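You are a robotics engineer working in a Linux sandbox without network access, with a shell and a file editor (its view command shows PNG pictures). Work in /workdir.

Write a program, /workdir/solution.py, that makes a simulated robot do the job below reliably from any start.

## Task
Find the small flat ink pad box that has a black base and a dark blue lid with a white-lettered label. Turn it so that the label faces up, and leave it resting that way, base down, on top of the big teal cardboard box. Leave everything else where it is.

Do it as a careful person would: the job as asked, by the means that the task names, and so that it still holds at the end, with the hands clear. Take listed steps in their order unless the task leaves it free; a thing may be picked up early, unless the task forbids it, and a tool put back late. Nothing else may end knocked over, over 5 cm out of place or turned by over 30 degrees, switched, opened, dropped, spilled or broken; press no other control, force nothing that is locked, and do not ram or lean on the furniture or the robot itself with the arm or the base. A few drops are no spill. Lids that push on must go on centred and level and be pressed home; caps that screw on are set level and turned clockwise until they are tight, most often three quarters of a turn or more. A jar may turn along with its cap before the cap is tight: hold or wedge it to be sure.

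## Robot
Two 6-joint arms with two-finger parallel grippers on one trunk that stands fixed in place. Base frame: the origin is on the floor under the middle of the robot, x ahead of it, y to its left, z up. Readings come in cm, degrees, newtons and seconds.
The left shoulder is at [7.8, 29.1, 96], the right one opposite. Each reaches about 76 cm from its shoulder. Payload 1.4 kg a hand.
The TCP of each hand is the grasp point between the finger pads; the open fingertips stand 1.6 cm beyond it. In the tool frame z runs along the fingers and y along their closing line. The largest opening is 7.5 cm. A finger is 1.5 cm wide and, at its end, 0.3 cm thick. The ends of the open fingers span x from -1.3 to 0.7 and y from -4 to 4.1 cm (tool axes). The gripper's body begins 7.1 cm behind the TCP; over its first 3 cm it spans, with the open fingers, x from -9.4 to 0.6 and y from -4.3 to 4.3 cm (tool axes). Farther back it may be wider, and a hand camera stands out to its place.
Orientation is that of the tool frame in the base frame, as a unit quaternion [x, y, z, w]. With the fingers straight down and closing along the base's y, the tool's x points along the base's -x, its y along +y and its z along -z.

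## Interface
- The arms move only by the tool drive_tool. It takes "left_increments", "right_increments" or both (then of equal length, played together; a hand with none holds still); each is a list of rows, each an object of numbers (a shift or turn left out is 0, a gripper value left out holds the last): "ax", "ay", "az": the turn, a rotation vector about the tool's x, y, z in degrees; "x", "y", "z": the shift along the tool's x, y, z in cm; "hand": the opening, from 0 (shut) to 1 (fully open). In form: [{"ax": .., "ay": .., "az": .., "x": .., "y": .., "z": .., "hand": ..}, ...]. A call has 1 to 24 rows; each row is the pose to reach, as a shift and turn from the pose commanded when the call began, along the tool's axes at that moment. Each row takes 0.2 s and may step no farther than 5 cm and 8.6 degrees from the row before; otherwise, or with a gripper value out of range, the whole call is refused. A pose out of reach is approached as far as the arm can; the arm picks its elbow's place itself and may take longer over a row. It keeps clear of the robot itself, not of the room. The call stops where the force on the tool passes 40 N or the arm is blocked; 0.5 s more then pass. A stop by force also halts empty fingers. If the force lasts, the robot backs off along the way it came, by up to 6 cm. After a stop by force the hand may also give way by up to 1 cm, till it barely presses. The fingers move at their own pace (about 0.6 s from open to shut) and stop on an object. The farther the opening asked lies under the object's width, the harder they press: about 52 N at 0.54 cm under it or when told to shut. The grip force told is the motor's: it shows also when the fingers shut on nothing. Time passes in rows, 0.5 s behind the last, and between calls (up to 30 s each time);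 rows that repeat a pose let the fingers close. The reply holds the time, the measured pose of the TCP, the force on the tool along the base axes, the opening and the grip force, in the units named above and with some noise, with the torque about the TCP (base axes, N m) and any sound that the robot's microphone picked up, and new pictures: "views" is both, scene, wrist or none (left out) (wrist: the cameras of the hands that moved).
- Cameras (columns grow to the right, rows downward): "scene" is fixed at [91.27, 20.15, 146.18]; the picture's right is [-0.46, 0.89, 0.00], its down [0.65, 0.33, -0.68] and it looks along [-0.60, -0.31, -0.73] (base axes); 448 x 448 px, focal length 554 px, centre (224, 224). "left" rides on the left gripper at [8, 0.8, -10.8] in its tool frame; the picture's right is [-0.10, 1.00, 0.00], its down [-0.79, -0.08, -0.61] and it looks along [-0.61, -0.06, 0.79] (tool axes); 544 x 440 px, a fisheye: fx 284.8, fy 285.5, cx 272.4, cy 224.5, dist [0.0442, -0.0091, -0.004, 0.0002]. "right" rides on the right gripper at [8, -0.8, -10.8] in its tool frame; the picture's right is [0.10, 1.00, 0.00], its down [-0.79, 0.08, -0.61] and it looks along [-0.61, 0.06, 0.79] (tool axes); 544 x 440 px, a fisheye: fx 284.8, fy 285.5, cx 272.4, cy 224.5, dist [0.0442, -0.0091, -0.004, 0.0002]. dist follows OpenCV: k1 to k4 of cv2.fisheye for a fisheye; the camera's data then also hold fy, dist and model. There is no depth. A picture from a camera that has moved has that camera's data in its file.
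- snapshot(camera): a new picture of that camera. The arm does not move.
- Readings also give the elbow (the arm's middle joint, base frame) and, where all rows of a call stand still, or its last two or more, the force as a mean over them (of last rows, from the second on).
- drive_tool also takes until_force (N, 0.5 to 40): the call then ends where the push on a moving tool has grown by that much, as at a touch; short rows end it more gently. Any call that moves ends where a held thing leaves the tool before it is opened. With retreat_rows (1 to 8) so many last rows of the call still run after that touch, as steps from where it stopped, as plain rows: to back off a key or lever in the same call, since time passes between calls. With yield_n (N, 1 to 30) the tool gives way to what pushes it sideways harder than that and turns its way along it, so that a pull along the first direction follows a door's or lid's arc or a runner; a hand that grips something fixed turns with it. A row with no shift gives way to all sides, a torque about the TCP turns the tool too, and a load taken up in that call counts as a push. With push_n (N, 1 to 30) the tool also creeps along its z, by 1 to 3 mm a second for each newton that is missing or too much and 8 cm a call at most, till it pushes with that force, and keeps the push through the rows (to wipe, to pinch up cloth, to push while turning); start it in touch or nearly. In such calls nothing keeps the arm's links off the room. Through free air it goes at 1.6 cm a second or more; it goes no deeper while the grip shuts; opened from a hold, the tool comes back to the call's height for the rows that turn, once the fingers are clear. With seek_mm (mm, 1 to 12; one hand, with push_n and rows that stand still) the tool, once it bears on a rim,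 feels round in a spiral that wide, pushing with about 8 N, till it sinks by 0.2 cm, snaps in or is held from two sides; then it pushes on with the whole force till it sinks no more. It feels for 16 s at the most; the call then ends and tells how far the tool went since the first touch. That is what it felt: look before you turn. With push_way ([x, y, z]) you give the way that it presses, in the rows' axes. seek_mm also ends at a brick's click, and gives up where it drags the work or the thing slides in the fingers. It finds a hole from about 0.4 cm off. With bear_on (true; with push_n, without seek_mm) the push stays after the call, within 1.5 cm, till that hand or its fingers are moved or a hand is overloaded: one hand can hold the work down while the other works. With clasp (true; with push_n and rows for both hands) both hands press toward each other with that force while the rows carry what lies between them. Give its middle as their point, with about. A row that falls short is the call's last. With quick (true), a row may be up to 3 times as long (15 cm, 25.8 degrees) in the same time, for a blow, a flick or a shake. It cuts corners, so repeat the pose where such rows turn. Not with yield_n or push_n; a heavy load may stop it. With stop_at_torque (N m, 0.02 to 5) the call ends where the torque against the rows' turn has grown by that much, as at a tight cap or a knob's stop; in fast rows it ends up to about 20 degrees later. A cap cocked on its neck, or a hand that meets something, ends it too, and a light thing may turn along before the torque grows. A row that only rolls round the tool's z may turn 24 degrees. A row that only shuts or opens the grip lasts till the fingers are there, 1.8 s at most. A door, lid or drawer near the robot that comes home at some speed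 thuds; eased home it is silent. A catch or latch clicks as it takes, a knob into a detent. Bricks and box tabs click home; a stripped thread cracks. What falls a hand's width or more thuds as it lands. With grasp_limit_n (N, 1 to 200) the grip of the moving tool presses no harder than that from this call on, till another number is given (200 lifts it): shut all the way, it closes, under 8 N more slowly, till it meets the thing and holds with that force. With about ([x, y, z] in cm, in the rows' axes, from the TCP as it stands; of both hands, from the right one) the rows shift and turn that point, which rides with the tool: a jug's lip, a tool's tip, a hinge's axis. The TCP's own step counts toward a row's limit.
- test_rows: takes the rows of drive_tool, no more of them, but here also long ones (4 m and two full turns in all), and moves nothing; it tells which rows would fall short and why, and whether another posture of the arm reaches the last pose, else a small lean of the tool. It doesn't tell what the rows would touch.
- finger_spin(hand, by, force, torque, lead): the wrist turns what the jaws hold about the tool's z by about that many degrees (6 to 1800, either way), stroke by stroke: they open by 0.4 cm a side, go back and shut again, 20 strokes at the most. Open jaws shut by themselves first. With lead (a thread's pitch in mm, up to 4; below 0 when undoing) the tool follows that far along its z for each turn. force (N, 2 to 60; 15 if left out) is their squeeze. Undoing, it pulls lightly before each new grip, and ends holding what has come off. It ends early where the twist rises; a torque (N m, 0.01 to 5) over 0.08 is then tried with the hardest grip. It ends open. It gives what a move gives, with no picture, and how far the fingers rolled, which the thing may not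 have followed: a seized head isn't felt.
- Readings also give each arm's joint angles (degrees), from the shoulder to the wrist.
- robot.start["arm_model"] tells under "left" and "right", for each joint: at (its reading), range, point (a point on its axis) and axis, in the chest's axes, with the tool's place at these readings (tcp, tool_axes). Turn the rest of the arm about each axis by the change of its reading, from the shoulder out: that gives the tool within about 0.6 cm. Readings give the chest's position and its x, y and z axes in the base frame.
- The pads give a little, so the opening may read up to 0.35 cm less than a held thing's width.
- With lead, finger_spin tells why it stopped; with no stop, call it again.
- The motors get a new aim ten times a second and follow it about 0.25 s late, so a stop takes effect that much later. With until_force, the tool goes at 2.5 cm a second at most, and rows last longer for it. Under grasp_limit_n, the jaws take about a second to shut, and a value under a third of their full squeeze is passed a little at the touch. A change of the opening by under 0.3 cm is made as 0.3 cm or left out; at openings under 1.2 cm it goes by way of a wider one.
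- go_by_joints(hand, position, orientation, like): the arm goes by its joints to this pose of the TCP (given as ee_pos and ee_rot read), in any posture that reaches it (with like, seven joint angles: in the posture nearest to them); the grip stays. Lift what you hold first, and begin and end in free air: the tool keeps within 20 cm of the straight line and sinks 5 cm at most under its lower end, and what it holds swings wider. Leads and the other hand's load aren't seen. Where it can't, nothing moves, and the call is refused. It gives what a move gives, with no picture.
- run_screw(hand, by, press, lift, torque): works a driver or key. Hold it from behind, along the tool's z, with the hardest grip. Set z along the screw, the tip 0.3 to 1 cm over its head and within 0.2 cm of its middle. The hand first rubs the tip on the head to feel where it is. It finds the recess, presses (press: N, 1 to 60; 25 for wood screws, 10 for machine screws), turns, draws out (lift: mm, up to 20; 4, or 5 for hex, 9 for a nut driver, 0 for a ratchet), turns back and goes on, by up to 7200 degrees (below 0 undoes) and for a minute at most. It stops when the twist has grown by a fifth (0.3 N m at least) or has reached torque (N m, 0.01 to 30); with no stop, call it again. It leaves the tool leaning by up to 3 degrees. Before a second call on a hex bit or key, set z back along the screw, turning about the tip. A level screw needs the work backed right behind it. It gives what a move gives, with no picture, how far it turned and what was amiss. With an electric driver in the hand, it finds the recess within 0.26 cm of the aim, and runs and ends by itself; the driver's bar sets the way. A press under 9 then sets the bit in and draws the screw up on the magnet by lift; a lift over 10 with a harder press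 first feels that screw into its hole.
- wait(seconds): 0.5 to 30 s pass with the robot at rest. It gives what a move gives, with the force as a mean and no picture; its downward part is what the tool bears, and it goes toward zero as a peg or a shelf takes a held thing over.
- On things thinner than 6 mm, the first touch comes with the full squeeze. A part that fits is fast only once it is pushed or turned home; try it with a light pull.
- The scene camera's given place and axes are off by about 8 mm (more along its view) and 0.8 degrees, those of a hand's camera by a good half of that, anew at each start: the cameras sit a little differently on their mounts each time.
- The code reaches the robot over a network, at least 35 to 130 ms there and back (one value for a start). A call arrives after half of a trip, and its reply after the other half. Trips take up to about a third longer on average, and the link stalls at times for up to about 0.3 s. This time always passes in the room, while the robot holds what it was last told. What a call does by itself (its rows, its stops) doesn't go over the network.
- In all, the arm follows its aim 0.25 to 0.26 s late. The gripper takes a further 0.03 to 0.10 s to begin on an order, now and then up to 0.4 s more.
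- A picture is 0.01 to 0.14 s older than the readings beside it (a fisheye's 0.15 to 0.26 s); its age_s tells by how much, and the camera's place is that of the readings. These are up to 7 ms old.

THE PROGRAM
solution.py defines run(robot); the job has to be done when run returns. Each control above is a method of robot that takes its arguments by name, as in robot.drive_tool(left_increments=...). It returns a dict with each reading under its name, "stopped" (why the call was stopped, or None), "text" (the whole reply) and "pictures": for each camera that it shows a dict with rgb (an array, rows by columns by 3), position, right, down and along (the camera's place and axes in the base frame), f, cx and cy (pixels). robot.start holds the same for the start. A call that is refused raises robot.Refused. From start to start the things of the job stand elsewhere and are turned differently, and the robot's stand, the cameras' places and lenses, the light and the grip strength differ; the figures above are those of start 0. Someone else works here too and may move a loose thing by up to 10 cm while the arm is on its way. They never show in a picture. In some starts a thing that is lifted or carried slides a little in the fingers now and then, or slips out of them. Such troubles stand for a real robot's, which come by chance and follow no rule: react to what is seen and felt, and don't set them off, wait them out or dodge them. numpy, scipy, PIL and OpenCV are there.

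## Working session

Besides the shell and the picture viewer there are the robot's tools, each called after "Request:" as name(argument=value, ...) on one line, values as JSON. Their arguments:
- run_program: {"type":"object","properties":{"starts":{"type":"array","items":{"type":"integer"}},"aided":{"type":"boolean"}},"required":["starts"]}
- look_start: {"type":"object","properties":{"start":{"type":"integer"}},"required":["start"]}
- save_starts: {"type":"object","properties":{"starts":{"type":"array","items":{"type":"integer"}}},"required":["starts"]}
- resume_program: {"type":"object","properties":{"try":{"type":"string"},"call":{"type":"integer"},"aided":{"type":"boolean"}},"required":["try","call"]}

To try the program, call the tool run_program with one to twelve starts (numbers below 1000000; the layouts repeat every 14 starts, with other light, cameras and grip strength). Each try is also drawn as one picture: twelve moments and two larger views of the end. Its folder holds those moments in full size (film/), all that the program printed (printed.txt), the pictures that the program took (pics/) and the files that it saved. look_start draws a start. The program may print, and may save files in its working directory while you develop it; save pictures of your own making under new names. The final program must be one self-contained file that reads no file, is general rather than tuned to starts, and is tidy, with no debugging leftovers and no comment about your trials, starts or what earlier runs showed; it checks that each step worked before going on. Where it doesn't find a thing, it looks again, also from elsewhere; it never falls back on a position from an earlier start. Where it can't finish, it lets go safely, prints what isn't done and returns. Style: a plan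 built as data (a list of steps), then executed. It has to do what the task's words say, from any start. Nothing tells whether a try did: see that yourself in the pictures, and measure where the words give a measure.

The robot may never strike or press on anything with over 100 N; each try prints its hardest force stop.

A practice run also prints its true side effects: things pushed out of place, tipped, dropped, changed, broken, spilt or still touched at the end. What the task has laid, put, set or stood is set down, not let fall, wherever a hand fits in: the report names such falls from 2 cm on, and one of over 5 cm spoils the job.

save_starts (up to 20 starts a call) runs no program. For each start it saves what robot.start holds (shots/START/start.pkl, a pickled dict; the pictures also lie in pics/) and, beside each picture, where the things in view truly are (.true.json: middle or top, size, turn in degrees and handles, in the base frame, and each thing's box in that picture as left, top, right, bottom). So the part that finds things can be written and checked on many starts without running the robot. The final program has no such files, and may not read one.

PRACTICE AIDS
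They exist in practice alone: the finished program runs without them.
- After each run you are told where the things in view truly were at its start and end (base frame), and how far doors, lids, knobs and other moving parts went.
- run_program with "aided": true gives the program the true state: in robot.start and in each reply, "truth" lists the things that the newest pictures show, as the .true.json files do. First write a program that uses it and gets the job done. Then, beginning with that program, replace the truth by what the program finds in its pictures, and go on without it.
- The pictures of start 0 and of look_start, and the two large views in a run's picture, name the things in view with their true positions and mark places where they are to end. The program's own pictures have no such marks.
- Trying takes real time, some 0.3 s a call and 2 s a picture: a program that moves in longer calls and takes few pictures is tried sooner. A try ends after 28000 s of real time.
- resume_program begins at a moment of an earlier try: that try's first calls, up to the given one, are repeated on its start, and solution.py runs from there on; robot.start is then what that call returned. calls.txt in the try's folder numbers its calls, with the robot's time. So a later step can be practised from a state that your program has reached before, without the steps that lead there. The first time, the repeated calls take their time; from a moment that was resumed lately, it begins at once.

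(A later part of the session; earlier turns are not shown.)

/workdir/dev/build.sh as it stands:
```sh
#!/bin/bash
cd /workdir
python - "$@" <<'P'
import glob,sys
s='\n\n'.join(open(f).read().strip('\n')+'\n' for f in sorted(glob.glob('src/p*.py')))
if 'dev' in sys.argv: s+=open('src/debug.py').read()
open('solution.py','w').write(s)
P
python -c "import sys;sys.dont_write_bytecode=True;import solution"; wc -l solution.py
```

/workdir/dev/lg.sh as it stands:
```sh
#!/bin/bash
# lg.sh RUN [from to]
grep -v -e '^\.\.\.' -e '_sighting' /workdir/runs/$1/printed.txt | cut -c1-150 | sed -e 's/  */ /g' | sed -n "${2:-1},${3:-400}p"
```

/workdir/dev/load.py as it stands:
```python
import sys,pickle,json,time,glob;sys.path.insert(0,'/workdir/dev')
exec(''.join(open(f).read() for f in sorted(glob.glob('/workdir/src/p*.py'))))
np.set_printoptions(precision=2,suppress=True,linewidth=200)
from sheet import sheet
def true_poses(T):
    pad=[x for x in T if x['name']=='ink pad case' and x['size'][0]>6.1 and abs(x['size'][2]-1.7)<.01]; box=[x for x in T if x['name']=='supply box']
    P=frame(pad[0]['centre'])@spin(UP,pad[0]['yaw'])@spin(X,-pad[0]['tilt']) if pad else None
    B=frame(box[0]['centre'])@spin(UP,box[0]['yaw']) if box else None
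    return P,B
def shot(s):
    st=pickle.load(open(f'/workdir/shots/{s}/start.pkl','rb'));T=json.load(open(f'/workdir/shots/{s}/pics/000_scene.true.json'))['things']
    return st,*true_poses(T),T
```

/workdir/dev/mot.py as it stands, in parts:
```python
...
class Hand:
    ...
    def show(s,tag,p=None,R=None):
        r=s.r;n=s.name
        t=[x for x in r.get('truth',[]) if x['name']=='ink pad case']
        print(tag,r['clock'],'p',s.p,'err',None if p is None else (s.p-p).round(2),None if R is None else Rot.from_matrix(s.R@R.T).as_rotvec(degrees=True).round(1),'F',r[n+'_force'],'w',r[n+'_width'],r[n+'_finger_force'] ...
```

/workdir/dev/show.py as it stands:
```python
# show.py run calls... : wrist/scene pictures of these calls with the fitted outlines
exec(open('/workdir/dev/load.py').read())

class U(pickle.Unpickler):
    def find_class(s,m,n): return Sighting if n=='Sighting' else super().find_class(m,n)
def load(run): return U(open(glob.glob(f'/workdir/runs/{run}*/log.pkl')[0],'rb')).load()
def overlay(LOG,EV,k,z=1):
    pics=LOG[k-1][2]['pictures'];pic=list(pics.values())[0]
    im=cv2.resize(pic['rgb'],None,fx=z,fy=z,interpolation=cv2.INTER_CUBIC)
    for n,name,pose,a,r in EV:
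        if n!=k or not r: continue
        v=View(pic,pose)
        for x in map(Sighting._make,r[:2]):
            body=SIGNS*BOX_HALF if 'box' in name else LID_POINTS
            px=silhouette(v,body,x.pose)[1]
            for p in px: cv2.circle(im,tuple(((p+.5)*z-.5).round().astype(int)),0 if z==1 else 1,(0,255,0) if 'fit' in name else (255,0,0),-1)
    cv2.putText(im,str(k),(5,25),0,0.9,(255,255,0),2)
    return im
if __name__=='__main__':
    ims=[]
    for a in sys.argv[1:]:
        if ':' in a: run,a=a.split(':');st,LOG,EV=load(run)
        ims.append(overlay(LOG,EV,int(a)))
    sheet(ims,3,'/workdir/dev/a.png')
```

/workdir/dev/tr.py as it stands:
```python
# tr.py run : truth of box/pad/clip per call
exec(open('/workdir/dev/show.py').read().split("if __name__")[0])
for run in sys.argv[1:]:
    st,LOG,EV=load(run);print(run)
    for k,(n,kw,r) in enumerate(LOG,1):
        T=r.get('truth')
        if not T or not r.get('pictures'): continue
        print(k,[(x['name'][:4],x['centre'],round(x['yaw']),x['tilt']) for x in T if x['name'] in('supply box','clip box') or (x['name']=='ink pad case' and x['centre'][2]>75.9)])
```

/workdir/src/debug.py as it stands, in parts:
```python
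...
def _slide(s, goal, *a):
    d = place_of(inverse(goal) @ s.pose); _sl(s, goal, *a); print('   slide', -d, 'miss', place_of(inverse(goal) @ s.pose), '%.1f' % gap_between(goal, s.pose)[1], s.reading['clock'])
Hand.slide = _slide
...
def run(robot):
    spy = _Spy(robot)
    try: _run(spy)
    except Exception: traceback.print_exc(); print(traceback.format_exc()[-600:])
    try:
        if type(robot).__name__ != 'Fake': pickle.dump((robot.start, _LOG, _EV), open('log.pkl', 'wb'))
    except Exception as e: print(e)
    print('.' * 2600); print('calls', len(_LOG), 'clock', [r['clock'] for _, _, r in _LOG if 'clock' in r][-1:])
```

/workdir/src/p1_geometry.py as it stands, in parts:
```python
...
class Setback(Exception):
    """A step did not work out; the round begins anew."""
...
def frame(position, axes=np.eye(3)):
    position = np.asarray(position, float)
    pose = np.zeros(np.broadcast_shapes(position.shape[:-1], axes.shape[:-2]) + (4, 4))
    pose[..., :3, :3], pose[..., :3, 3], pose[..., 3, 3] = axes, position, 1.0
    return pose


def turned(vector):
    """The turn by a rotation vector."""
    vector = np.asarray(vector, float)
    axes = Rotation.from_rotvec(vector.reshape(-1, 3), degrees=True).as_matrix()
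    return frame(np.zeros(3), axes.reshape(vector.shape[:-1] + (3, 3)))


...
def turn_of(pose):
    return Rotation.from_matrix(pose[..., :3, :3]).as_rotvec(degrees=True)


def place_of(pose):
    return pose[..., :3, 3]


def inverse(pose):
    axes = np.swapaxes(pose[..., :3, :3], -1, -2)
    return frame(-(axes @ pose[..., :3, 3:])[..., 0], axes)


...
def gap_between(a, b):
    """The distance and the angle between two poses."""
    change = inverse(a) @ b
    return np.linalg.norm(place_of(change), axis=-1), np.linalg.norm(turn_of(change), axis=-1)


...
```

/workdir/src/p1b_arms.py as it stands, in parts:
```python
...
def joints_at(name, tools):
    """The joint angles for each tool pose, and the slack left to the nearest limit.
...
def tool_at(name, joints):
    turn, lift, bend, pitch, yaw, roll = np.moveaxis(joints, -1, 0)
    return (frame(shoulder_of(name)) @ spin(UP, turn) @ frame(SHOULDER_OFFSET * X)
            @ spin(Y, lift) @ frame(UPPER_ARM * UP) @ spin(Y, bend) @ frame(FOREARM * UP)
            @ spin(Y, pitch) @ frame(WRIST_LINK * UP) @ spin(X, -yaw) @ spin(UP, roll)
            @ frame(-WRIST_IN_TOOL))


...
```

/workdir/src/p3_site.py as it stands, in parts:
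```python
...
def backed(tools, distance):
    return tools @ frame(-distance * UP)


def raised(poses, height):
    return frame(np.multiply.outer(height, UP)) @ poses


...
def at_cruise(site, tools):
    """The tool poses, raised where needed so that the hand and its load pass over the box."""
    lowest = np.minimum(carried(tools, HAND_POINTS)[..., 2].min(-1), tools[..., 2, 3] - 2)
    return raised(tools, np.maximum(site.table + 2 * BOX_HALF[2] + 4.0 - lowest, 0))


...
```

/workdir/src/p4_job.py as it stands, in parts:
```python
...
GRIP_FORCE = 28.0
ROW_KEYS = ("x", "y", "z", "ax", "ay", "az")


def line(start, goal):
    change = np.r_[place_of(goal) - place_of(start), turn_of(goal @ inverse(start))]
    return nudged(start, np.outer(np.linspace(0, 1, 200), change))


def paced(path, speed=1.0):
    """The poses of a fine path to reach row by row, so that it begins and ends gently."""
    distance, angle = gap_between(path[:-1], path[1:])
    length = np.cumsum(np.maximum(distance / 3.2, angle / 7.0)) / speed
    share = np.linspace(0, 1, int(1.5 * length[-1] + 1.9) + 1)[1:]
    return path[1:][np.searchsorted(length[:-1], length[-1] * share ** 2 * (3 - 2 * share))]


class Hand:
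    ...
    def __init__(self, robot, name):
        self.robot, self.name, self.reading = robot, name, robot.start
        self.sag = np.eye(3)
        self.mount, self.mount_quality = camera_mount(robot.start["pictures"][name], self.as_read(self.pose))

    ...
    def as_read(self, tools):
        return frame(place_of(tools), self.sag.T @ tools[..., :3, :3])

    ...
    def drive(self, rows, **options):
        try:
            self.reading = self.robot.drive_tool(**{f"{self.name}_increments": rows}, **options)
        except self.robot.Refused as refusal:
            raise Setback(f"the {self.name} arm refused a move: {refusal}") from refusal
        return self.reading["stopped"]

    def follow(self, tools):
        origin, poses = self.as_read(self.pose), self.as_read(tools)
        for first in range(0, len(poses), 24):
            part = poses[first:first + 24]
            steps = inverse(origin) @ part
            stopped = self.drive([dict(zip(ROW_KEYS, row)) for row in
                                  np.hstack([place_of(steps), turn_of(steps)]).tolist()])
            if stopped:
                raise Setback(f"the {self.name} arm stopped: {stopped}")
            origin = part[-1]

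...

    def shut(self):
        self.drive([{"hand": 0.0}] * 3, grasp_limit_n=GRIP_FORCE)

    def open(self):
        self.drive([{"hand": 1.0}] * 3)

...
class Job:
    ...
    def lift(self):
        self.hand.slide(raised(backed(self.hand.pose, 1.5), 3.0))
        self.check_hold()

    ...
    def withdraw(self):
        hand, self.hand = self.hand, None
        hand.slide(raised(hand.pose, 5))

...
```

```bash
cd /workdir; grep -h "Could not\|Done\|Not done\|Error" runs/011_*/printed.txt | sort | uniq -c; grep -l "Could not" runs/011_*/printed.txt; dev/lg.sh 011_start109 | head -70
```

```text
      1 Could not put the fingers round the pad: the fingers do not line up with the pad.
     12 Done: the ink pad lies label up on the teal box.
runs/011_start109/printed.txt
find the box and the pad
 4 fit_box 1.00 [47. -6.8 79.1] tilt 2.3 yaw 177 | true [46.8, -6.1, 79.5] 0 174
 6 fit_box 0.95 [47.4 -6.9 79. ] tilt 0.5 yaw 176 | true [46.8, -6.1, 79.5] 0 174
 6 fit_pad 1.00 [65.9 9.3 76.3] tilt 82.5 yaw 46 | true [65.4, 9.6, 77.2] 83 45
choose a hand and a grasp
 route left sag [ 0.7 -2.6 -0. ] cost 7.9 slant 36 span 6.2 stops 5760 table 74.0 7.9s
come near the pad
 8 fit_pad 1.00 [65.9 9.6 76.4] tilt 83.2 yaw 46 | true [65.4, 9.6, 77.2] 83 45
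line up with the pad
 slide [1.01 0.26 2.76] miss [ 0.64 -0.07 0.01] 0.5 24.9
 10 fit_pad 0.97 [65.8 9.3 76.5] tilt 83.2 yaw 46 | true [65.4, 9.6, 77.2] 83 45
come close to the pad
 slide [-0.79 -0.23 2.21] miss [-0.35 0.08 0.06] 0.7 27.2
 12 fit_pad 1.00 [65.7 9.2 76.6] tilt 82.7 yaw 47 | true [65.4, 9.6, 77.2] 83 45
 slide [ 0.32 -0.3 -0.13] miss [0.32 0.05 0.36] 0.4 29.1
 14 fit_pad 1.00 [65.7 9.2 76.6] tilt 82.5 yaw 47 | true [65.4, 9.6, 77.2] 83 45
 slide [-0.35 -0.01 -0.44] miss [0.58 0.1 0.28] 0.6 31.1
 16 fit_pad 1.00 [65.7 9.3 76.6] tilt 82.3 yaw 47 | true [65.4, 9.6, 77.2] 83 45
 slide [-0.63 0.17 -0.41] miss [ 0.75 -0.19 0.27] 1.1 33.0
 18 fit_pad 1.00 [65.8 9.4 76.7] tilt 82.2 yaw 47 | true [65.4, 9.6, 77.2] 83 45
put the fingers round the pad
 slide [-0.8 0.27 2.51] miss [-1.58 0.36 -1.02] 1.7 35.4
 20 fit_pad 0.97 [65.8 9.2 76.6] tilt 82.0 yaw 48 | true [65.5, 9.7, 77.2] 83 45
 slide [ 1.65 -0.53 1.15] miss [-1.64 0.32 -0.71] 1.9 37.7
 22 fit_pad 1.00 [65.8 9.2 76.5] tilt 81.9 yaw 47 | true [65.5, 9.7, 77.2] 83 45
 slide [ 1.69 -0.31 0.77] miss [-1.74 0.3 -0.46] 2.5 40.0
 24 fit_pad 1.00 [65.8 9.2 76.4] tilt 81.6 yaw 48 | true [65.5, 9.7, 77.2] 83 45
 slide [ 1.86 -0.32 0.48] miss [-1.79 0.33 -0.44] 2.8 42.4
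 26 fit_pad 1.00 [65.7 9.3 76.4] tilt 81.5 yaw 48 | true [65.5, 9.7, 77.2] 83 45
Could not put the fingers round the pad: the fingers do not line up with the pad.
open the empty hand
withdraw
 slide [-3.74 0.07 -3.32] miss [ 6.04 -1.32 2.21] 8.6 46.5
find the box and the pad
 30 fit_box 0.99 [47.8 -6.4 78.6] tilt 0.4 yaw 176 | true [46.8, -6.1, 79.5] 0 174
 32 fit_box 0.95 [47.6 -7. 78.8] tilt 0.5 yaw 176 | true [46.8, -6.1, 79.5] 0 174
 32 fit_pad 1.00 [65.7 9. 76.3] tilt 82.4 yaw 51 | true [65.1, 9.3, 77.2] 83 50
choose a hand and a grasp
 route left sag [ 0.9 -2.4 -0. ] cost 7.2 slant 36 span 6.2 stops 5760 table 74.0 4.3s
come near the pad
 34 fit_pad 1.00 [65.6 9. 76.4] tilt 82.6 yaw 51 | true [65.1, 9.3, 77.2] 83 50
line up with the pad
 slide [ 0.67 -0.43 2.88] miss [ 0.68 -0.39 0. ] 0.9 65.0
 36 fit_pad 0.96 [65.6 9. 76.5] tilt 82.6 yaw 51 | true [65.1, 9.3, 77.2] 83 50
come close to the pad
 slide [-0.68 0.36 2.08] miss [-0.21 0.11 0.11] 0.4 67.3
 38 fit_pad 1.00 [65.5 9. 76.5] tilt 82.0 yaw 52 | true [65.1, 9.3, 77.2] 83 50
put the fingers round the pad
 slide [ 0.18 -0.23 2.64] miss [-0.17 0.13 0.01] 0.2 69.8
 40 fit_pad 1.00 [65.5 8.9 76.6] tilt 81.9 yaw 52 | true [65.1, 9.3, 77.2] 83 50
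grip the pad
 41 ['grasp_limit_n'] 72.5 [64.75, 9.7, 77.06] 6.14 27.9 [-1.8, 1.1, 1.5]
lift the pad
 slide [-2.16 0.04 -3.58] miss [ 1.06 -0.26 0.99] 1.2 74.3
 43 fit_pad 1.00 [64.6 9.4 79.1] tilt 80.8 yaw 52 | true [64.1, 9.7, 79.7] 82 50
carry the pad over its place
 place True [47.6 -6.9 84.3] tilt 5.0 yaw 164 on box [ 0. -0. 1.1] slack 13.6 gap 25.5 127 grasp [-0.04 0.32 1.19] slant 36
 46 fit_pad 1.00 [47.8 -6.6 90. ] tilt 6.3 yaw 164 | true [47.5, -6.5, 90.3] 8 163
 46 fit_box 0.95 [47.1 -5.8 79.1] tilt 1.7 yaw 176 | true [46.8, -6.1, 79.5] 0 174
 place True [47.1 -6.2 84.7] tilt 5.0 yaw 164 on box [ 0. -0. 1.1] slack 14.8 gap 1.2 2 grasp [-0.02 0.35 0.97] slant 37
lower the pad
 place True [47.1 -6.2 84.7] tilt 5.0 yaw 164 on box [ 0. -0. 1.1] slack 14.8 gap 3.4 2 grasp [-0.02 0.35 0.97] slant 37
 slide [-2.16 1.07 2.45] miss [0.24 0.19 0. ] 0.8 86.3
 48 fit_pad 1.00 [46.8 -6.3 86.8] tilt 4.4 yaw 165 | true [46.5, -6.2, 87.1] 6 163
 48 fit_box 1.00 [47.1 -6.2 79.1] tilt 0.2 yaw 176 | true [46.8, -6.1, 79.5] 0 174
 place True [47.1 -6.2 84.7] tilt 5.0 yaw 164 on box [0. 0. 1.1] slack 14.6 gap 0.3 1 grasp [-0.01 0.35 1.01] slant 37
set the pad down
 49 ['push_n', 'push_way'] 90.6 [46.92, -6.32, 85.82] 6.14 27.4 [5.4, -0.4, 2.8]
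 50 fit_pad 1.00 [46.9 -6.7 84.8] tilt 5.7 yaw 165 | true [46.6, -6.5, 85.2] 7 163
let go and withdraw
```

```bash
cd /workdir && python dev/show.py 011_start109:16 18 20 26 38 40; python - <<'E'
exec(open('/workdir/dev/show.py').read().split("if __name__")[0])
st,LOG,EV=load('011_start109')
for k in range(9,42):
    r=LOG[k-1][2]
    if 'left_force' in r and k%2==0: print(k,r['left_ee_pos'],r['left_force'],r['left_wrist_torque'],r['left_joint angles'])
E
python dev/tr.py 011_start109 | cut -c1-170 | sed -n '6,16p'
```

```text
10 [62.09, 13.13, 79.8] [-5.5, 1.3, 2.4] [0.05, 0.07, 0.02] [11.6, 55.5, 0.0, 73.3, 11.5, 65.9, -22.3]
12 [63.84, 11.32, 79.07] [-6.5, 2.1, 1.4] [-0.01, -0.07, -0.06] [13.0, 60.7, 0.0, 65.5, 12.7, 66.3, -21.2]
14 [63.46, 11.31, 78.42] [2.3, 1.1, -0.1] [0.01, -0.02, -0.07] [13.6, 60.6, 0.0, 66.7, 12.2, 68.7, -20.2]
16 [63.22, 11.42, 78.28] [4.4, -1.1, -2.0] [0.05, -0.03, -0.02] [13.5, 60.5, 0.0, 66.9, 12.7, 68.5, -20.2]
18 [63.08, 11.53, 78.29] [0.4, -1.4, -2.6] [0.08, -0.06, 0.04] [13.5, 60.4, 0.0, 66.7, 13.4, 68.5, -20.3]
20 [65.57, 10.1, 79.04] [-7.8, 2.3, 1.0] [0.01, -0.05, -0.04] [14.2, 65.2, 0.0, 56.9, 15.6, 68.5, -20.0]
22 [65.66, 9.73, 78.72] [-5.1, 2.6, 3.7] [-0.05, 0.06, -0.09] [14.6, 66.0, 0.0, 56.1, 15.4, 69.1, -19.1]
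24 [65.85, 9.55, 78.57] [-3.8, 2.7, 5.3] [-0.14, 0.12, -0.11] [14.7, 66.4, 0.0, 56.0, 14.4, 69.0, -19.0]
26 [65.83, 9.57, 78.48] [-3.6, 2.3, 7.1] [-0.28, 0.0, -0.11] [14.7, 66.5, 0.0, 56.1, 14.3, 69.0, -19.0]
28 [63.26, 10.26, 77.45] [-1.0, 0.1, -0.7] [-0.05, -0.03, -0.04] [15.2, 66.8, 0.0, 53.6, 25.0, 71.0, -19.1]
30 [50.58, 19.28, 93.85] [4.1, -1.3, 0.7] [0.02, 0.06, -0.01] [9.2, 19.7, 0.0, 95.7, 29.8, 73.2, -19.5]
32 [58.61, 14.93, 89.95] [-4.0, 1.1, -0.6] [0.02, 0.05, 0.0] [12.2, 35.0, 0.0, 86.6, 14.2, 73.7, -14.5]
34 [60.93, 13.32, 82.75] [0.4, 0.2, 2.6] [0.05, 0.08, 0.05] [12.5, 48.1, 0.0, 80.6, 8.9, 70.2, -17.6]
36 [61.33, 11.94, 79.8] [-4.6, 1.5, 1.0] [-0.02, 0.06, -0.05] [13.7, 53.6, 0.0, 77.1, 8.1, 70.2, -17.4]
38 [63.35, 10.91, 78.96] [-7.3, 2.7, 1.5] [-0.05, -0.05, -0.01] [14.5, 58.9, 0.0, 69.3, 9.5, 71.2, -16.4]
40 [64.8, 9.67, 77.12] [-6.2, 1.4, 1.4] [-0.03, -0.07, -0.04] [15.7, 65.3, 0.0, 60.6, 11.9, 73.4, -15.1]
10 [('ink ', [65.4, 9.6, 77.2], 45, 83), ('supp', [46.8, -6.1, 79.5], -6, 0), ('clip', [67.9, 7.1, 76.7], 45, 0)]
12 [('ink ', [65.4, 9.6, 77.2], 45, 83), ('supp', [46.8, -6.1, 79.5], -6, 0), ('clip', [67.9, 7.1, 76.7], 45, 0)]
14 [('ink ', [65.4, 9.6, 77.2], 45, 83), ('supp', [46.8, -6.1, 79.5], -6, 0), ('clip', [67.9, 7.1, 76.7], 45, 0)]
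16 [('ink ', [65.4, 9.6, 77.2], 45, 83), ('supp', [46.8, -6.1, 79.5], -6, 0), ('clip', [67.9, 7.1, 76.7], 45, 0)]
18 [('ink ', [65.4, 9.6, 77.2], 45, 83), ('supp', [46.8, -6.1, 79.5], -6, 0), ('clip', [67.9, 7.1, 76.7], 45, 0)]
20 [('ink ', [65.5, 9.7, 77.2], 45, 83), ('supp', [46.8, -6.1, 79.5], -6, 0), ('clip', [67.9, 7.1, 76.7], 45, 0)]
22 [('ink ', [65.5, 9.7, 77.2], 45, 83), ('supp', [46.8, -6.1, 79.5], -6, 0), ('clip', [68.0, 6.9, 76.7], 46, 0)]
24 [('ink ', [65.5, 9.7, 77.2], 45, 83), ('supp', [46.8, -6.1, 79.5], -6, 0), ('clip', [68.3, 6.8, 76.7], 48, 0)]
26 [('ink ', [65.5, 9.7, 77.2], 45, 83), ('supp', [46.8, -6.1, 79.5], -6, 0), ('clip', [68.3, 6.8, 76.7], 48, 0)]
30 [('ink ', [65.1, 9.3, 77.2], 50, 83), ('supp', [46.8, -6.1, 79.5], -6, 0), ('clip', [68.3, 6.7, 76.7], 48, 0)]
32 [('ink ', [65.1, 9.3, 77.2], 50, 83), ('supp', [46.8, -6.1, 79.5], -6, 0), ('clip', [68.3, 6.7, 76.7], 48, 0)]
```

View /workdir/dev/a.png

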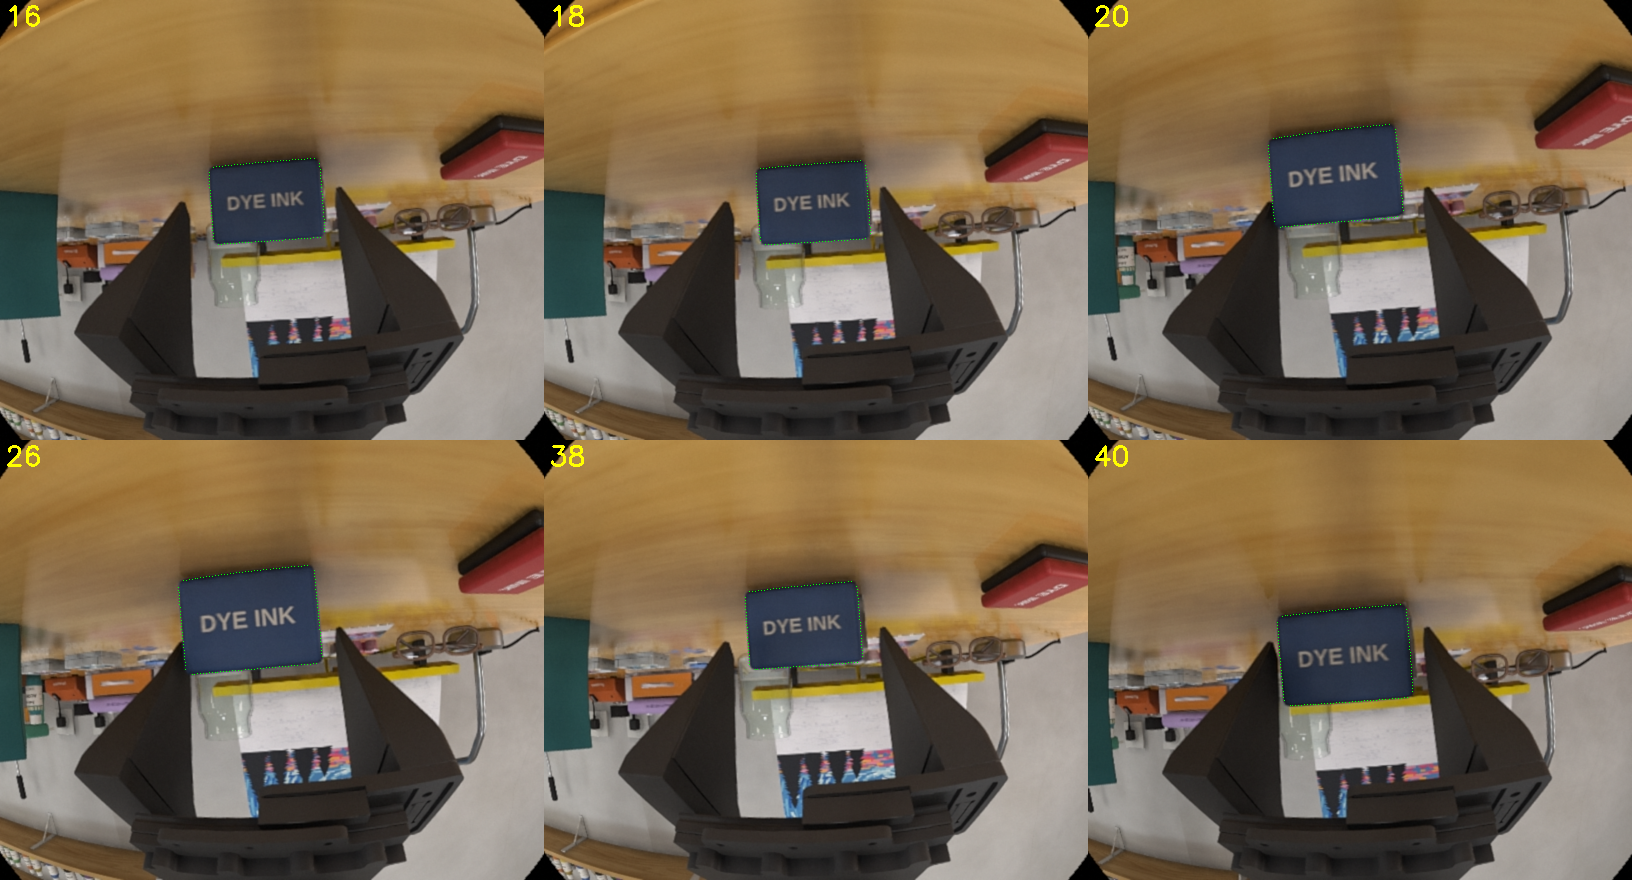

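```bash
cd /workdir && cat > dev/fr.py <<'E'
exec(open('/workdir/dev/show.py').read().split("if __name__")[0])
def pose(r,h): return frame(r[h+'_ee_pos'],Rotation.from_quat(r[h+'_ee_rot']).as_matrix())
def chain(run,h):
    st,LOG,EV=load(run);C=pose(st,h);out=[]
    for k,(n,kw,r) in enumerate(LOG,1):
        if n!='drive_tool' or h+'_increments' not in kw: continue
        if 'push_n' in kw or r['stopped']: break
        rows=np.array([[x.get(a,0) for a in ('x','y','z','ax','ay','az')] for x in kw[h+'_increments']],float)
        Cs=C@frame(rows[:,:3],turned(rows[:,3:])[:,:3,:3]);C=Cs[-1]
        out.append((k,joints_at(h,Cs)[0],joints_at(h,pose(r,h))[0],np.r_[r[h+'_force'],r[h+'_wrist_torque']],np.array(r[h+'_joint angles']),C,pose(r,h)))
    return out
if __name__=='__main__':
  for run in sys.argv[1:]:
    print(run);prev=None
    for k,c,m,f,j,C,M in chain(run,'left'):
        if prev is not None: print(k,'dmeas',(m-prev).round(1),'lead',(c[-1]-m).round(1),(place_of(C-M)).round(1))
        prev=m
E
python dev/fr.py 011_start109 011_start100 | cut -c1-140
```

```text
011_start109
4 dmeas [ 0.  0.  0. -0.  0.  0.] lead [-0.3  0.4  0.2 -0.1 -0.2 -0.4] [-0.2 -0.3 -0.4]
5 dmeas [ -3.8  20.9 -18.4  -8.1  -0.8  -6.3] lead [-0.2  0.9 -0.4 -0.7 -0.1 -0.3] [ 0.3 -0.3 -0.3]
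6 dmeas [-0.  0. -0. -0.  0. -0.] lead [-0.2  0.9 -0.4 -0.7 -0.1 -0.3] [ 0.3 -0.3 -0.3]
7 dmeas [  1.3  15.2 -10.   -2.7  -7.3   8.4] lead [ 0.2  1.2 -0.4  0.1 -0.3  0.2] [-0.1  0.1 -0.9]
8 dmeas [ 0. -0.  0. -0. -0.  0.] lead [ 0.2  1.2 -0.4  0.1 -0.3  0.2] [-0.1  0.1 -0.9]
9 dmeas [-0.2  5.7 -3.6 -1.3 -0.3 -0.1] lead [-0.   1.3 -1.6  0.6 -0.1 -0.2] [ 0.2 -0.1 -0.4]
10 dmeas [ 0. -0. -0.  0.  0.  0.] lead [-0.   1.3 -1.6  0.6 -0.1 -0.2] [ 0.2 -0.1 -0.5]
11 dmeas [-1.4  5.1 -7.7  1.4  0.5 -1.1] lead [-0.1  1.  -0.6  0.1  0.5 -0.5] [-0.  -0.  -0.7]
12 dmeas [ 0.   0.2 -0.3 -0.  -0.  -0. ] lead [-0.1  0.8 -0.4  0.2  0.5 -0.5] [-0.1  0.  -0.7]
13 dmeas [-0.6 -0.1  1.  -0.3  2.3 -0.9] lead [-0.1  0.   0.2  0.2  0.3 -0.3] [-0.2 -0.  -0.2]
14 dmeas [-0.   0.   0.  -0.1  0.  -0. ] lead [-0.1  0.   0.1  0.2  0.2 -0.3] [-0.2  0.  -0.2]
15 dmeas [ 0.2 -0.2  0.3  0.3 -0.  -0. ] lead [-0.1 -0.5 -0.   0.5 -0.2 -0.3] [-0.1 -0.2  0.5]
16 dmeas [-0.1  0.1 -0.1  0.2 -0.   0. ] lead [-0.  -0.6  0.1  0.3 -0.1 -0.3] [ 0.  -0.1  0.5]
17 dmeas [ 0.1 -0.1 -0.1  0.7 -0.1 -0. ] lead [ 0.1 -1.1 -0.4  0.3 -0.4  0.1] [ 0.4 -0.1  1.3]
18 dmeas [0. 0. 0. 0. 0. 0.] lead [ 0.1 -1.1 -0.4  0.3 -0.4  0.1] [ 0.4 -0.1  1.3]
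19 dmeas [-0.7  4.7 -9.6  2.1  0.  -0.3] lead [-0.2  0.8 -0.5  0.2  0.1 -0.1] [-0.1 -0.2 -0.5]
20 dmeas [-0.   0.  -0.1 -0.1  0.1  0. ] lead [-0.2  0.7 -0.4  0.3  0.  -0.1] [-0.2 -0.1 -0.6]
21 dmeas [-0.4  0.8 -0.8 -0.2  0.4 -0.8] lead [-0.4  1.7  0.7  0.   1.  -0. ] [-0.9  0.1 -2.3]
22 dmeas [-0.  -0.   0.1 -0.1  0.2 -0.1] lead [-0.3  1.7  0.6  0.1  0.8  0.1] [-0.9  0.1 -2.3]
23 dmeas [-0.   0.5 -0.3 -0.7 -0.3 -0.1] lead [-0.4  2.6  1.2  1.2  1.4  0.4] [-1.8  0.5 -3.8]
24 dmeas [ 0.  -0.1  0.2 -0.2  0.  -0. ] lead [-0.4  2.7  1.   1.4  1.4  0.4] [-1.8  0.5 -3.8]
25 dmeas [ 0.   0.1 -0.1  0.1 -0.   0. ] lead [-0.4  3.5  1.6  2.8  2.3  0.6] [-2.8  1.  -5.3]
26 dmeas [-0.  -0.   0.1 -0.   0.  -0. ] lead [-0.4  3.5  1.5  2.8  2.3  0.6] [-2.8  1.  -5.3]
27 dmeas [ 0.  0.  0. -0.  0.  0.] lead [-0.4  3.5  1.5  2.9  2.3  0.6] [-2.8  1.  -5.3]
28 dmeas [-0.5  0.2 -2.4 10.5  2.1  0. ] lead [-0.1 -0.1 -1.1  0.7  0.3  0.4] [ 0.4 -0.1  0.7]
29 dmeas [  6.  -47.1  42.2   4.7   2.1   0.3] lead [ 0.2 -0.6  0.4 -0.6  0.3  0.1] [0.1 0.2 0.3]
30 dmeas [0. 0. 0. 0. 0. 0.] lead [ 0.2 -0.6  0.4 -0.6  0.3  0.1] [0.1 0.2 0.3]
31 dmeas [ -2.9  15.3  -9.2 -15.5   0.5  -5. ] lead [-0.2  1.  -0.4 -0.6 -0.  -0.1] [ 0.3 -0.2 -0.5]
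32 dmeas [-0.  0. -0. -0.  0. -0.] lead [-0.2  1.  -0.4 -0.6 -0.  -0.1] [ 0.3 -0.2 -0.5]
33 dmeas [-0.3 13.1 -6.  -5.1 -3.5  3.2] lead [-0.1  1.1 -0.1 -0.1 -0.5  0.3] [-0.3 -0.1 -1. ]
34 dmeas [ 0.   0.1 -0.  -0.  -0.   0. ] lead [-0.1  1.1 -0.1 -0.1 -0.5  0.3] [-0.3 -0.2 -1. ]
35 dmeas [-1.2  5.4 -3.3 -1.1 -0.1 -0.2] lead [-0.1  1.4 -1.7  0.6  0.2 -0.2] [ 0.3 -0.2 -0.5]
36 dmeas [-0.   0.  -0.1  0.   0.  -0. ] lead [-0.1  1.4 -1.6  0.6  0.2 -0.2] [ 0.3 -0.1 -0.5]
37 dmeas [-0.7  5.3 -7.8  1.4  1.  -0.9] lead [-0.2  1.1 -1.   0.5  0.5 -0.4] [ 0.  -0.1 -0.6]
38 dmeas [-0.   0.  -0.1  0.   0.  -0. ] lead [-0.2  1.  -1.   0.5  0.5 -0.4] [ 0.  -0.1 -0.6]
39 dmeas [-1.2  6.5 -8.8  2.5  2.1 -1.4] lead [-0.3  0.9 -0.5  0.2  0.7 -0.3] [-0.2 -0.1 -0.7]
40 dmeas [-0.   0.  -0.1  0.   0.  -0. ] lead [-0.3  0.9 -0.4  0.2  0.7 -0.3] [-0.2 -0.1 -0.7]
41 dmeas [-0.1 -0.1  0.3 -0.2  0.4  0. ] lead [-0.2  1.  -0.7  0.4  0.2 -0.4] [-0.1 -0.1 -0.7]
42 dmeas [ 0.2 -4.8  2.7  3.4 -0.2  0.1] lead [ 0.  -1.   0.3  0.1  0.1 -0.1] [0.1 0.1 0.8]
43 dmeas [ 0.  0.  0. -0.  0.  0.] lead [ 0.  -1.   0.3  0.2  0.1 -0.1] [0.1 0.1 0.8]
44 dmeas [ -8.2  -5.6 -13.9  39.1 -12.6 -81.6] lead [-0.   0.3  0.7 -0.5 -0.7 -0.4] [-0.2 -0.1 -0.4]
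45 dmeas [ -3.6   1.1   2.5   6.   -6.2 -37.1] lead [-0.3  0.3  0.4 -0.3 -0.7 -1.1] [-0.3 -0.3 -0.3]
46 dmeas [-0.  -0.   0.1 -0.   0.  -0. ] lead [-0.3  0.3  0.4 -0.3 -0.7 -1.1] [-0.2 -0.3 -0.3]
47 dmeas [-0.  -0.4  8.1 -6.3 -0.5 -0.9] lead [-0.1  1.2 -1.   0.5 -0.6  0.1] [-0.1 -0.2 -0.4]
48 dmeas [-0.  -0.   0.1 -0.1  0.  -0. ] lead [-0.1  1.2 -1.1  0.6 -0.7  0.1] [-0.1 -0.2 -0.4]
011_start100
4 dmeas [ 0.   0.  -0.  -0.   0.  -0.1] lead [ 0.2  0.4 -0.2 -0.5 -0.2  0.2] [ 0.3  0.  -0.1]
5 dmeas [ -1.6  16.4  -3.5 -30.7  -6.3  -6.3] lead [-0.3  0.6  0.1 -0.7 -0.3 -0.1] [ 0.  -0.4 -0.4]
6 dmeas [ 0.   0.  -0.   0.  -0.2  0.1] lead [-0.3  0.6  0.1 -0.7 -0.2 -0.2] [ 0.  -0.4 -0.4]
7 dmeas [ -0.6  13.6 -13.1   6.7  -5.1   8. ] lead [ 0.   0.6  1.  -1.  -0.6  0.2] [-0.4 -0.1 -1. ]
8 dmeas [ 0.   0.   0.1 -0.1 -0.   0. ] lead [-0.   0.6  0.9 -0.8 -0.6  0.2] [-0.4 -0.1 -1. ]
9 dmeas [-0.4  4.6 -0.4 -3.8 -0.2 -0.4] lead [-0.3  1.  -1.  -0.2 -0.  -0.4] [ 0.2 -0.4 -0.3]
10 dmeas [0. 0. 0. 0. 0. 0.] lead [-0.3  1.  -1.  -0.2 -0.  -0.4] [ 0.2 -0.4 -0.3]
11 dmeas [-0.9  5.5 -7.9  0.4  0.2 -1.2] lead [-0.3  0.7 -0.6  0.3  0.5 -0.6] [-0.1 -0.3 -0.4]
12 dmeas [-0. -0. -0.  0.  0. -0.] lead [-0.3  0.7 -0.5  0.2  0.4 -0.6] [-0.1 -0.2 -0.5]
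13 dmeas [-1.2  5.7 -7.3  1.9  1.6 -1.2] lead [-0.2  1.  -0.6  0.2  0.  -0.2] [-0.2 -0.2 -0.7]
14 dmeas [-0. -0. -0.  0.  0. -0.] lead [-0.2  1.  -0.6  0.2  0.  -0.2] [-0.2 -0.2 -0.7]
15 dmeas [-0.1  0.5 -0.7  0.2 -0.   0.1] lead [-0.2  0.5  0.2 -0.   0.1 -0.3] [-0.3 -0.1 -0.6]
16 dmeas [ 0.3 -4.9  2.7  3.7 -0.1  0.1] lead [ 0.1 -0.9  0.1  0.2 -0.2  0.1] [0.1 0.  0.9]
17 dmeas [ 0.  0.  0. -0.  0.  0.] lead [ 0.1 -0.9  0.1  0.2 -0.2  0.1] [0.1 0.  0.9]
18 dmeas [-27.7  -3.8 -17.5  39.5  38.5  58. ] lead [-0.2 -0.3 -1.2  0.4  0.8  0.3] [ 0.2 -0.2  1. ]
19 dmeas [-13.7   0.5   6.7   0.9  19.3  28.6] lead [-0.3 -0.2 -0.3  0.3  1.   0.4] [-0.1 -0.2  0.6]
20 dmeas [0. 0. 0. 0. 0. 0.] lead [-0.3 -0.2 -0.3  0.3  1.   0.4] [-0.1 -0.2  0.6]
21 dmeas [-1.1  0.2  8.6 -8.3  0.7 -0.6] lead [-0.4 -0.3  0.1 -0.6  1.1 -0.6] [-0.  -0.2  0.6]
22 dmeas [-0. -0.  0.  0.  0. -0.] lead [-0.4 -0.3  0.  -0.6  1.1 -0.6] [ 0.  -0.2  0.6]
```

```bash
cd /workdir && cat > dev/fr2.py <<'E'
exec(open('/workdir/dev/fr.py').read().split("if __name__=='__main__':\n  for")[0])
A=[]
for d in sorted(glob.glob('/workdir/runs/01*/log.pkl')):
    run=d.split('/')[-2]
    for h in ('left','right'):
        ch=chain(run,h);R=[]
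        for a,b,c in zip(ch,ch[1:],ch[2:]):
            if len(c[1])==1 and len(b[1])<9 and np.abs(c[2]-a[2]).max()>.5 and np.abs(c[1][-1]-c[2]).max()<2: R.append(np.r_[c[2]-a[2],c[1][-1]-c[2],place_of(c[5]-c[6])])
        if not R: continue
        R=np.array(R);A.append(R)
        dn=R[R[:,1]>2];up=R[R[:,1]<-2]
        print(run[4:],h[0],'down',dn[:,12:].mean(0),dn[:,14].std().round(2),'sh %.2f'%dn[:,7].mean(),'up',up[:,12:].mean(0) if len(up) else '', 'sh %.2f'%up[:,7].mean() if len(up) else '')
A=np.vstack(A)
for j in range(6):
    p=A[A[:,j]>1,6+j];n=A[A[:,j]<-1,6+j]
    print(j,len(p),'%.2f +- %.2f'%(p.mean(),p.std()),len(n),'%.2f +- %.2f'%(n.mean(),n.std()))
E
python dev/fr2.py 2>&1 | grep -v Warn | cut -c1-140
```

```text
start17 l down [ 0.01 -0.1  -0.33] 0.3 sh 0.61 up [-0.01  0.13  0.78] sh -1.26
start18 l down [-0.14 -0.16 -0.69] 0.11 sh 0.91 up [0.25 0.08 1.02] sh -1.23
start24 l down [ 0.03 -0.21 -0.39] 0.2 sh 0.75 up [ 0.16 -0.04  1.17] sh -0.97
start26 l down [-0.1  -0.18 -0.51] 0.15 sh 0.67 up [ 0.07 -0.06  1.11] sh -1.28
start38 l down [-0.12 -0.2  -0.61] 0.08 sh 0.85 up [0.01 0.06 0.92] sh -1.28
start6 l down [ 0.02 -0.21 -0.3 ] 0.23 sh 0.49 up [0.09 0.07 1.03] sh -1.30
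start100 l down [-0.   -0.28 -0.49] 0.17 sh 0.90 up [0.14 0.03 0.89] sh -0.94
start101 l down [-0.02 -0.1  -0.43] 0.1 sh 0.65 up [0.05 0.01 0.89] sh -1.44
start101 r down [ 0.26  0.22 -0.08] 0.0 sh 0.53 up  
start102 l down [-0.05 -0.25 -0.52] 0.04 sh 0.85 up [0.16 0.06 0.99] sh -1.10
start103 l down [-0.05 -0.16 -0.49] 0.13 sh 0.71 up [ 0.17 -0.13  0.92] sh -0.75
start103 r down [ 0.11 -0.08 -0.46] 0.11 sh 0.69 up [-0.06  0.17  0.82] sh -1.21
start104 l down [-0.05 -0.08 -0.54] 0.11 sh 0.69 up [0.32 0.06 1.16] sh -1.16
start105 l down [ 0.1  -0.15 -0.41] 0.07 sh 0.83 up [-0.05  0.06  0.76] sh -1.07
start106 l down [-0.01 -0.15 -0.49] 0.11 sh 0.78 up [-0.03 -0.04  0.83] sh -1.33
start107 l down [ 0.1  -0.1  -0.37] 0.12 sh 0.60 up [0.24 0.1  0.98] sh -1.21
start109 l down [ 0.05 -0.11 -0.56] 0.1 sh 1.01 up [0.09 0.05 0.8 ] sh -1.02
start110 l down [-0.07 -0.19 -0.51] 0.24 sh 0.77 up [ 0.09 -0.05  1.04] sh -1.23
start110 r down [ 0.02 -0.14 -0.68] 0.19 sh 0.76 up [0.32 0.34 1.31] sh -1.30
start111 l down [-0.   -0.18 -0.46] 0.09 sh 0.86 up [0.01 0.02 0.87] sh -1.13
start113 l down [ 0.07  0.11 -0.55] 0.17 sh 0.80 up [ 0.08 -0.15  0.96] sh -1.26
start113 r down [ 0.12 -0.24 -0.57] 0.18 sh 0.89 up [0.03 0.09 0.9 ] sh -0.99
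0 5 0.22 +- 0.03 38 -0.22 +- 0.09
1 87 0.76 +- 0.22 21 -1.17 +- 0.16
2 40 0.28 +- 0.47 72 -0.48 +- 0.35
3 48 0.21 +- 0.32 51 -0.46 +- 0.41
4 27 0.44 +- 0.29 12 -0.47 +- 0.22
5 7 0.32 +- 0.26 40 -0.29 +- 0.15
```

```bash
cd /workdir && python - <<'E'
p='src/p4_job.py';s=open(p).read()
old=s[s.index("    def follow(self, tools):"):s.index("    def shut(self):")]
new='''    def aims(self, path, speed):
        """The poses to command for a fine path: they lead each joint by as much as it drags."""
        joints, leads = self.joints(path)[0], [self.lead]
        low, high = (np.clip(self.lead / drag, 1.0, 1.8) * drag for drag in JOINT_DRAG)
        for step in np.diff(joints, axis=0):
            wanted = np.clip(leads[-1] + 8 * step, low, high)
            leads.append(leads[-1] + np.clip(wanted - leads[-1], -0.3, 0.3))
        self.lead = leads[-1]
        return paced(tool_at(self.name, joints + leads), speed)

    def follow(self, *legs):
        """Moves along fine paths, each given with its speed."""
        origin = tool_at(self.name, self.joints(self.pose)[0] + self.lead)
        aims = np.concatenate([self.aims(*leg) for leg in legs])
        for first in range(0, len(aims), 24):
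            part = aims[first:first + 24]
            steps = inverse(origin) @ part
            rows = np.hstack([place_of(steps), turn_of(steps)]).tolist()
            if stopped := self.drive([dict(zip(ROW_KEYS, row)) for row in rows]):
                self.lead = np.zeros(6)
                raise Setback(f"the {self.name} arm stopped: {stopped}")
            origin = part[-1]

    def slide(self, goal):
        self.follow((line(self.pose, goal), 0.4))
        self.lead = self.lead + np.clip(self.joints(goal)[0] - self.joints(self.pose)[0], -4, 4)

    def travel(self, site, goal):
        """Rises clear of the things, crosses over by the joints and comes down to the goal."""
        distance, angle = gap_between(self.pose, goal)
        if distance < 4 and angle < 12:
            self.slide(goal)
            return
        ends = self.joints(at_cruise(site, np.stack([self.pose, goal])))[0]
        across = tool_at(self.name, np.linspace(*ends, 400))
        across = at_cruise(site, frame(place_of(across), self.sag @ across[:, :3, :3]))
        self.follow((line(self.pose, across[0]), 1.0), (across, 1.0), (line(across[-1], goal), 0.6))

    def press_down(self):
        """Creeps down till the load rests on something."""
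        before, down = self.joints(self.pose)[0], -self.as_read(self.pose)[2, :3]
        self.drive([{"z": 0.0}] * 14, push_n=2.5, push_way=down.tolist())
        self.lead = np.clip(self.lead + 8 * (self.joints(self.pose)[0] - before), *JOINT_DRAG)

'''
s=s.replace(old,new)
s=s.replace('''ROW_KEYS = ("x", "y", "z", "ax", "ay", "az")
''','''ROW_KEYS = ("x", "y", "z", "ax", "ay", "az")
# How far friction keeps each joint behind its aim, when it turns backward and forward.
JOINT_DRAG = np.array([[-0.22, -1.15, -0.48, -0.45, -0.45, -0.3], [0.22, 0.76, 0.3, 0.25, 0.45, 0.3]])
''')
s=s.replace("        self.sag = np.eye(3)\n","        self.sag, self.lead = np.eye(3), np.zeros(6)\n")
s=s.replace("def paced(path, speed=1.0):","def paced(path, speed):")
s=s.replace("raised(backed(self.hand.pose, 1.5), 3.0)","raised(backed(self.hand.pose, 1.2), 2.2)").replace("raised(hand.pose, 5)","raised(hand.pose, 4)")
open(p,'w').write(s)
p='src/debug.py';s=open(p).read()
s=s.replace("'%.1f' % gap_between(goal, s.pose)[1], s.reading['clock'])","'%.1f' % gap_between(goal, s.pose)[1], s.lead.round(1))")
s=s.replace("print('.' * 2600);","print('.' * 2100);")
open(p,'w').write(s)
E
dev/build.sh dev
```

```text
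1198 solution.py
```

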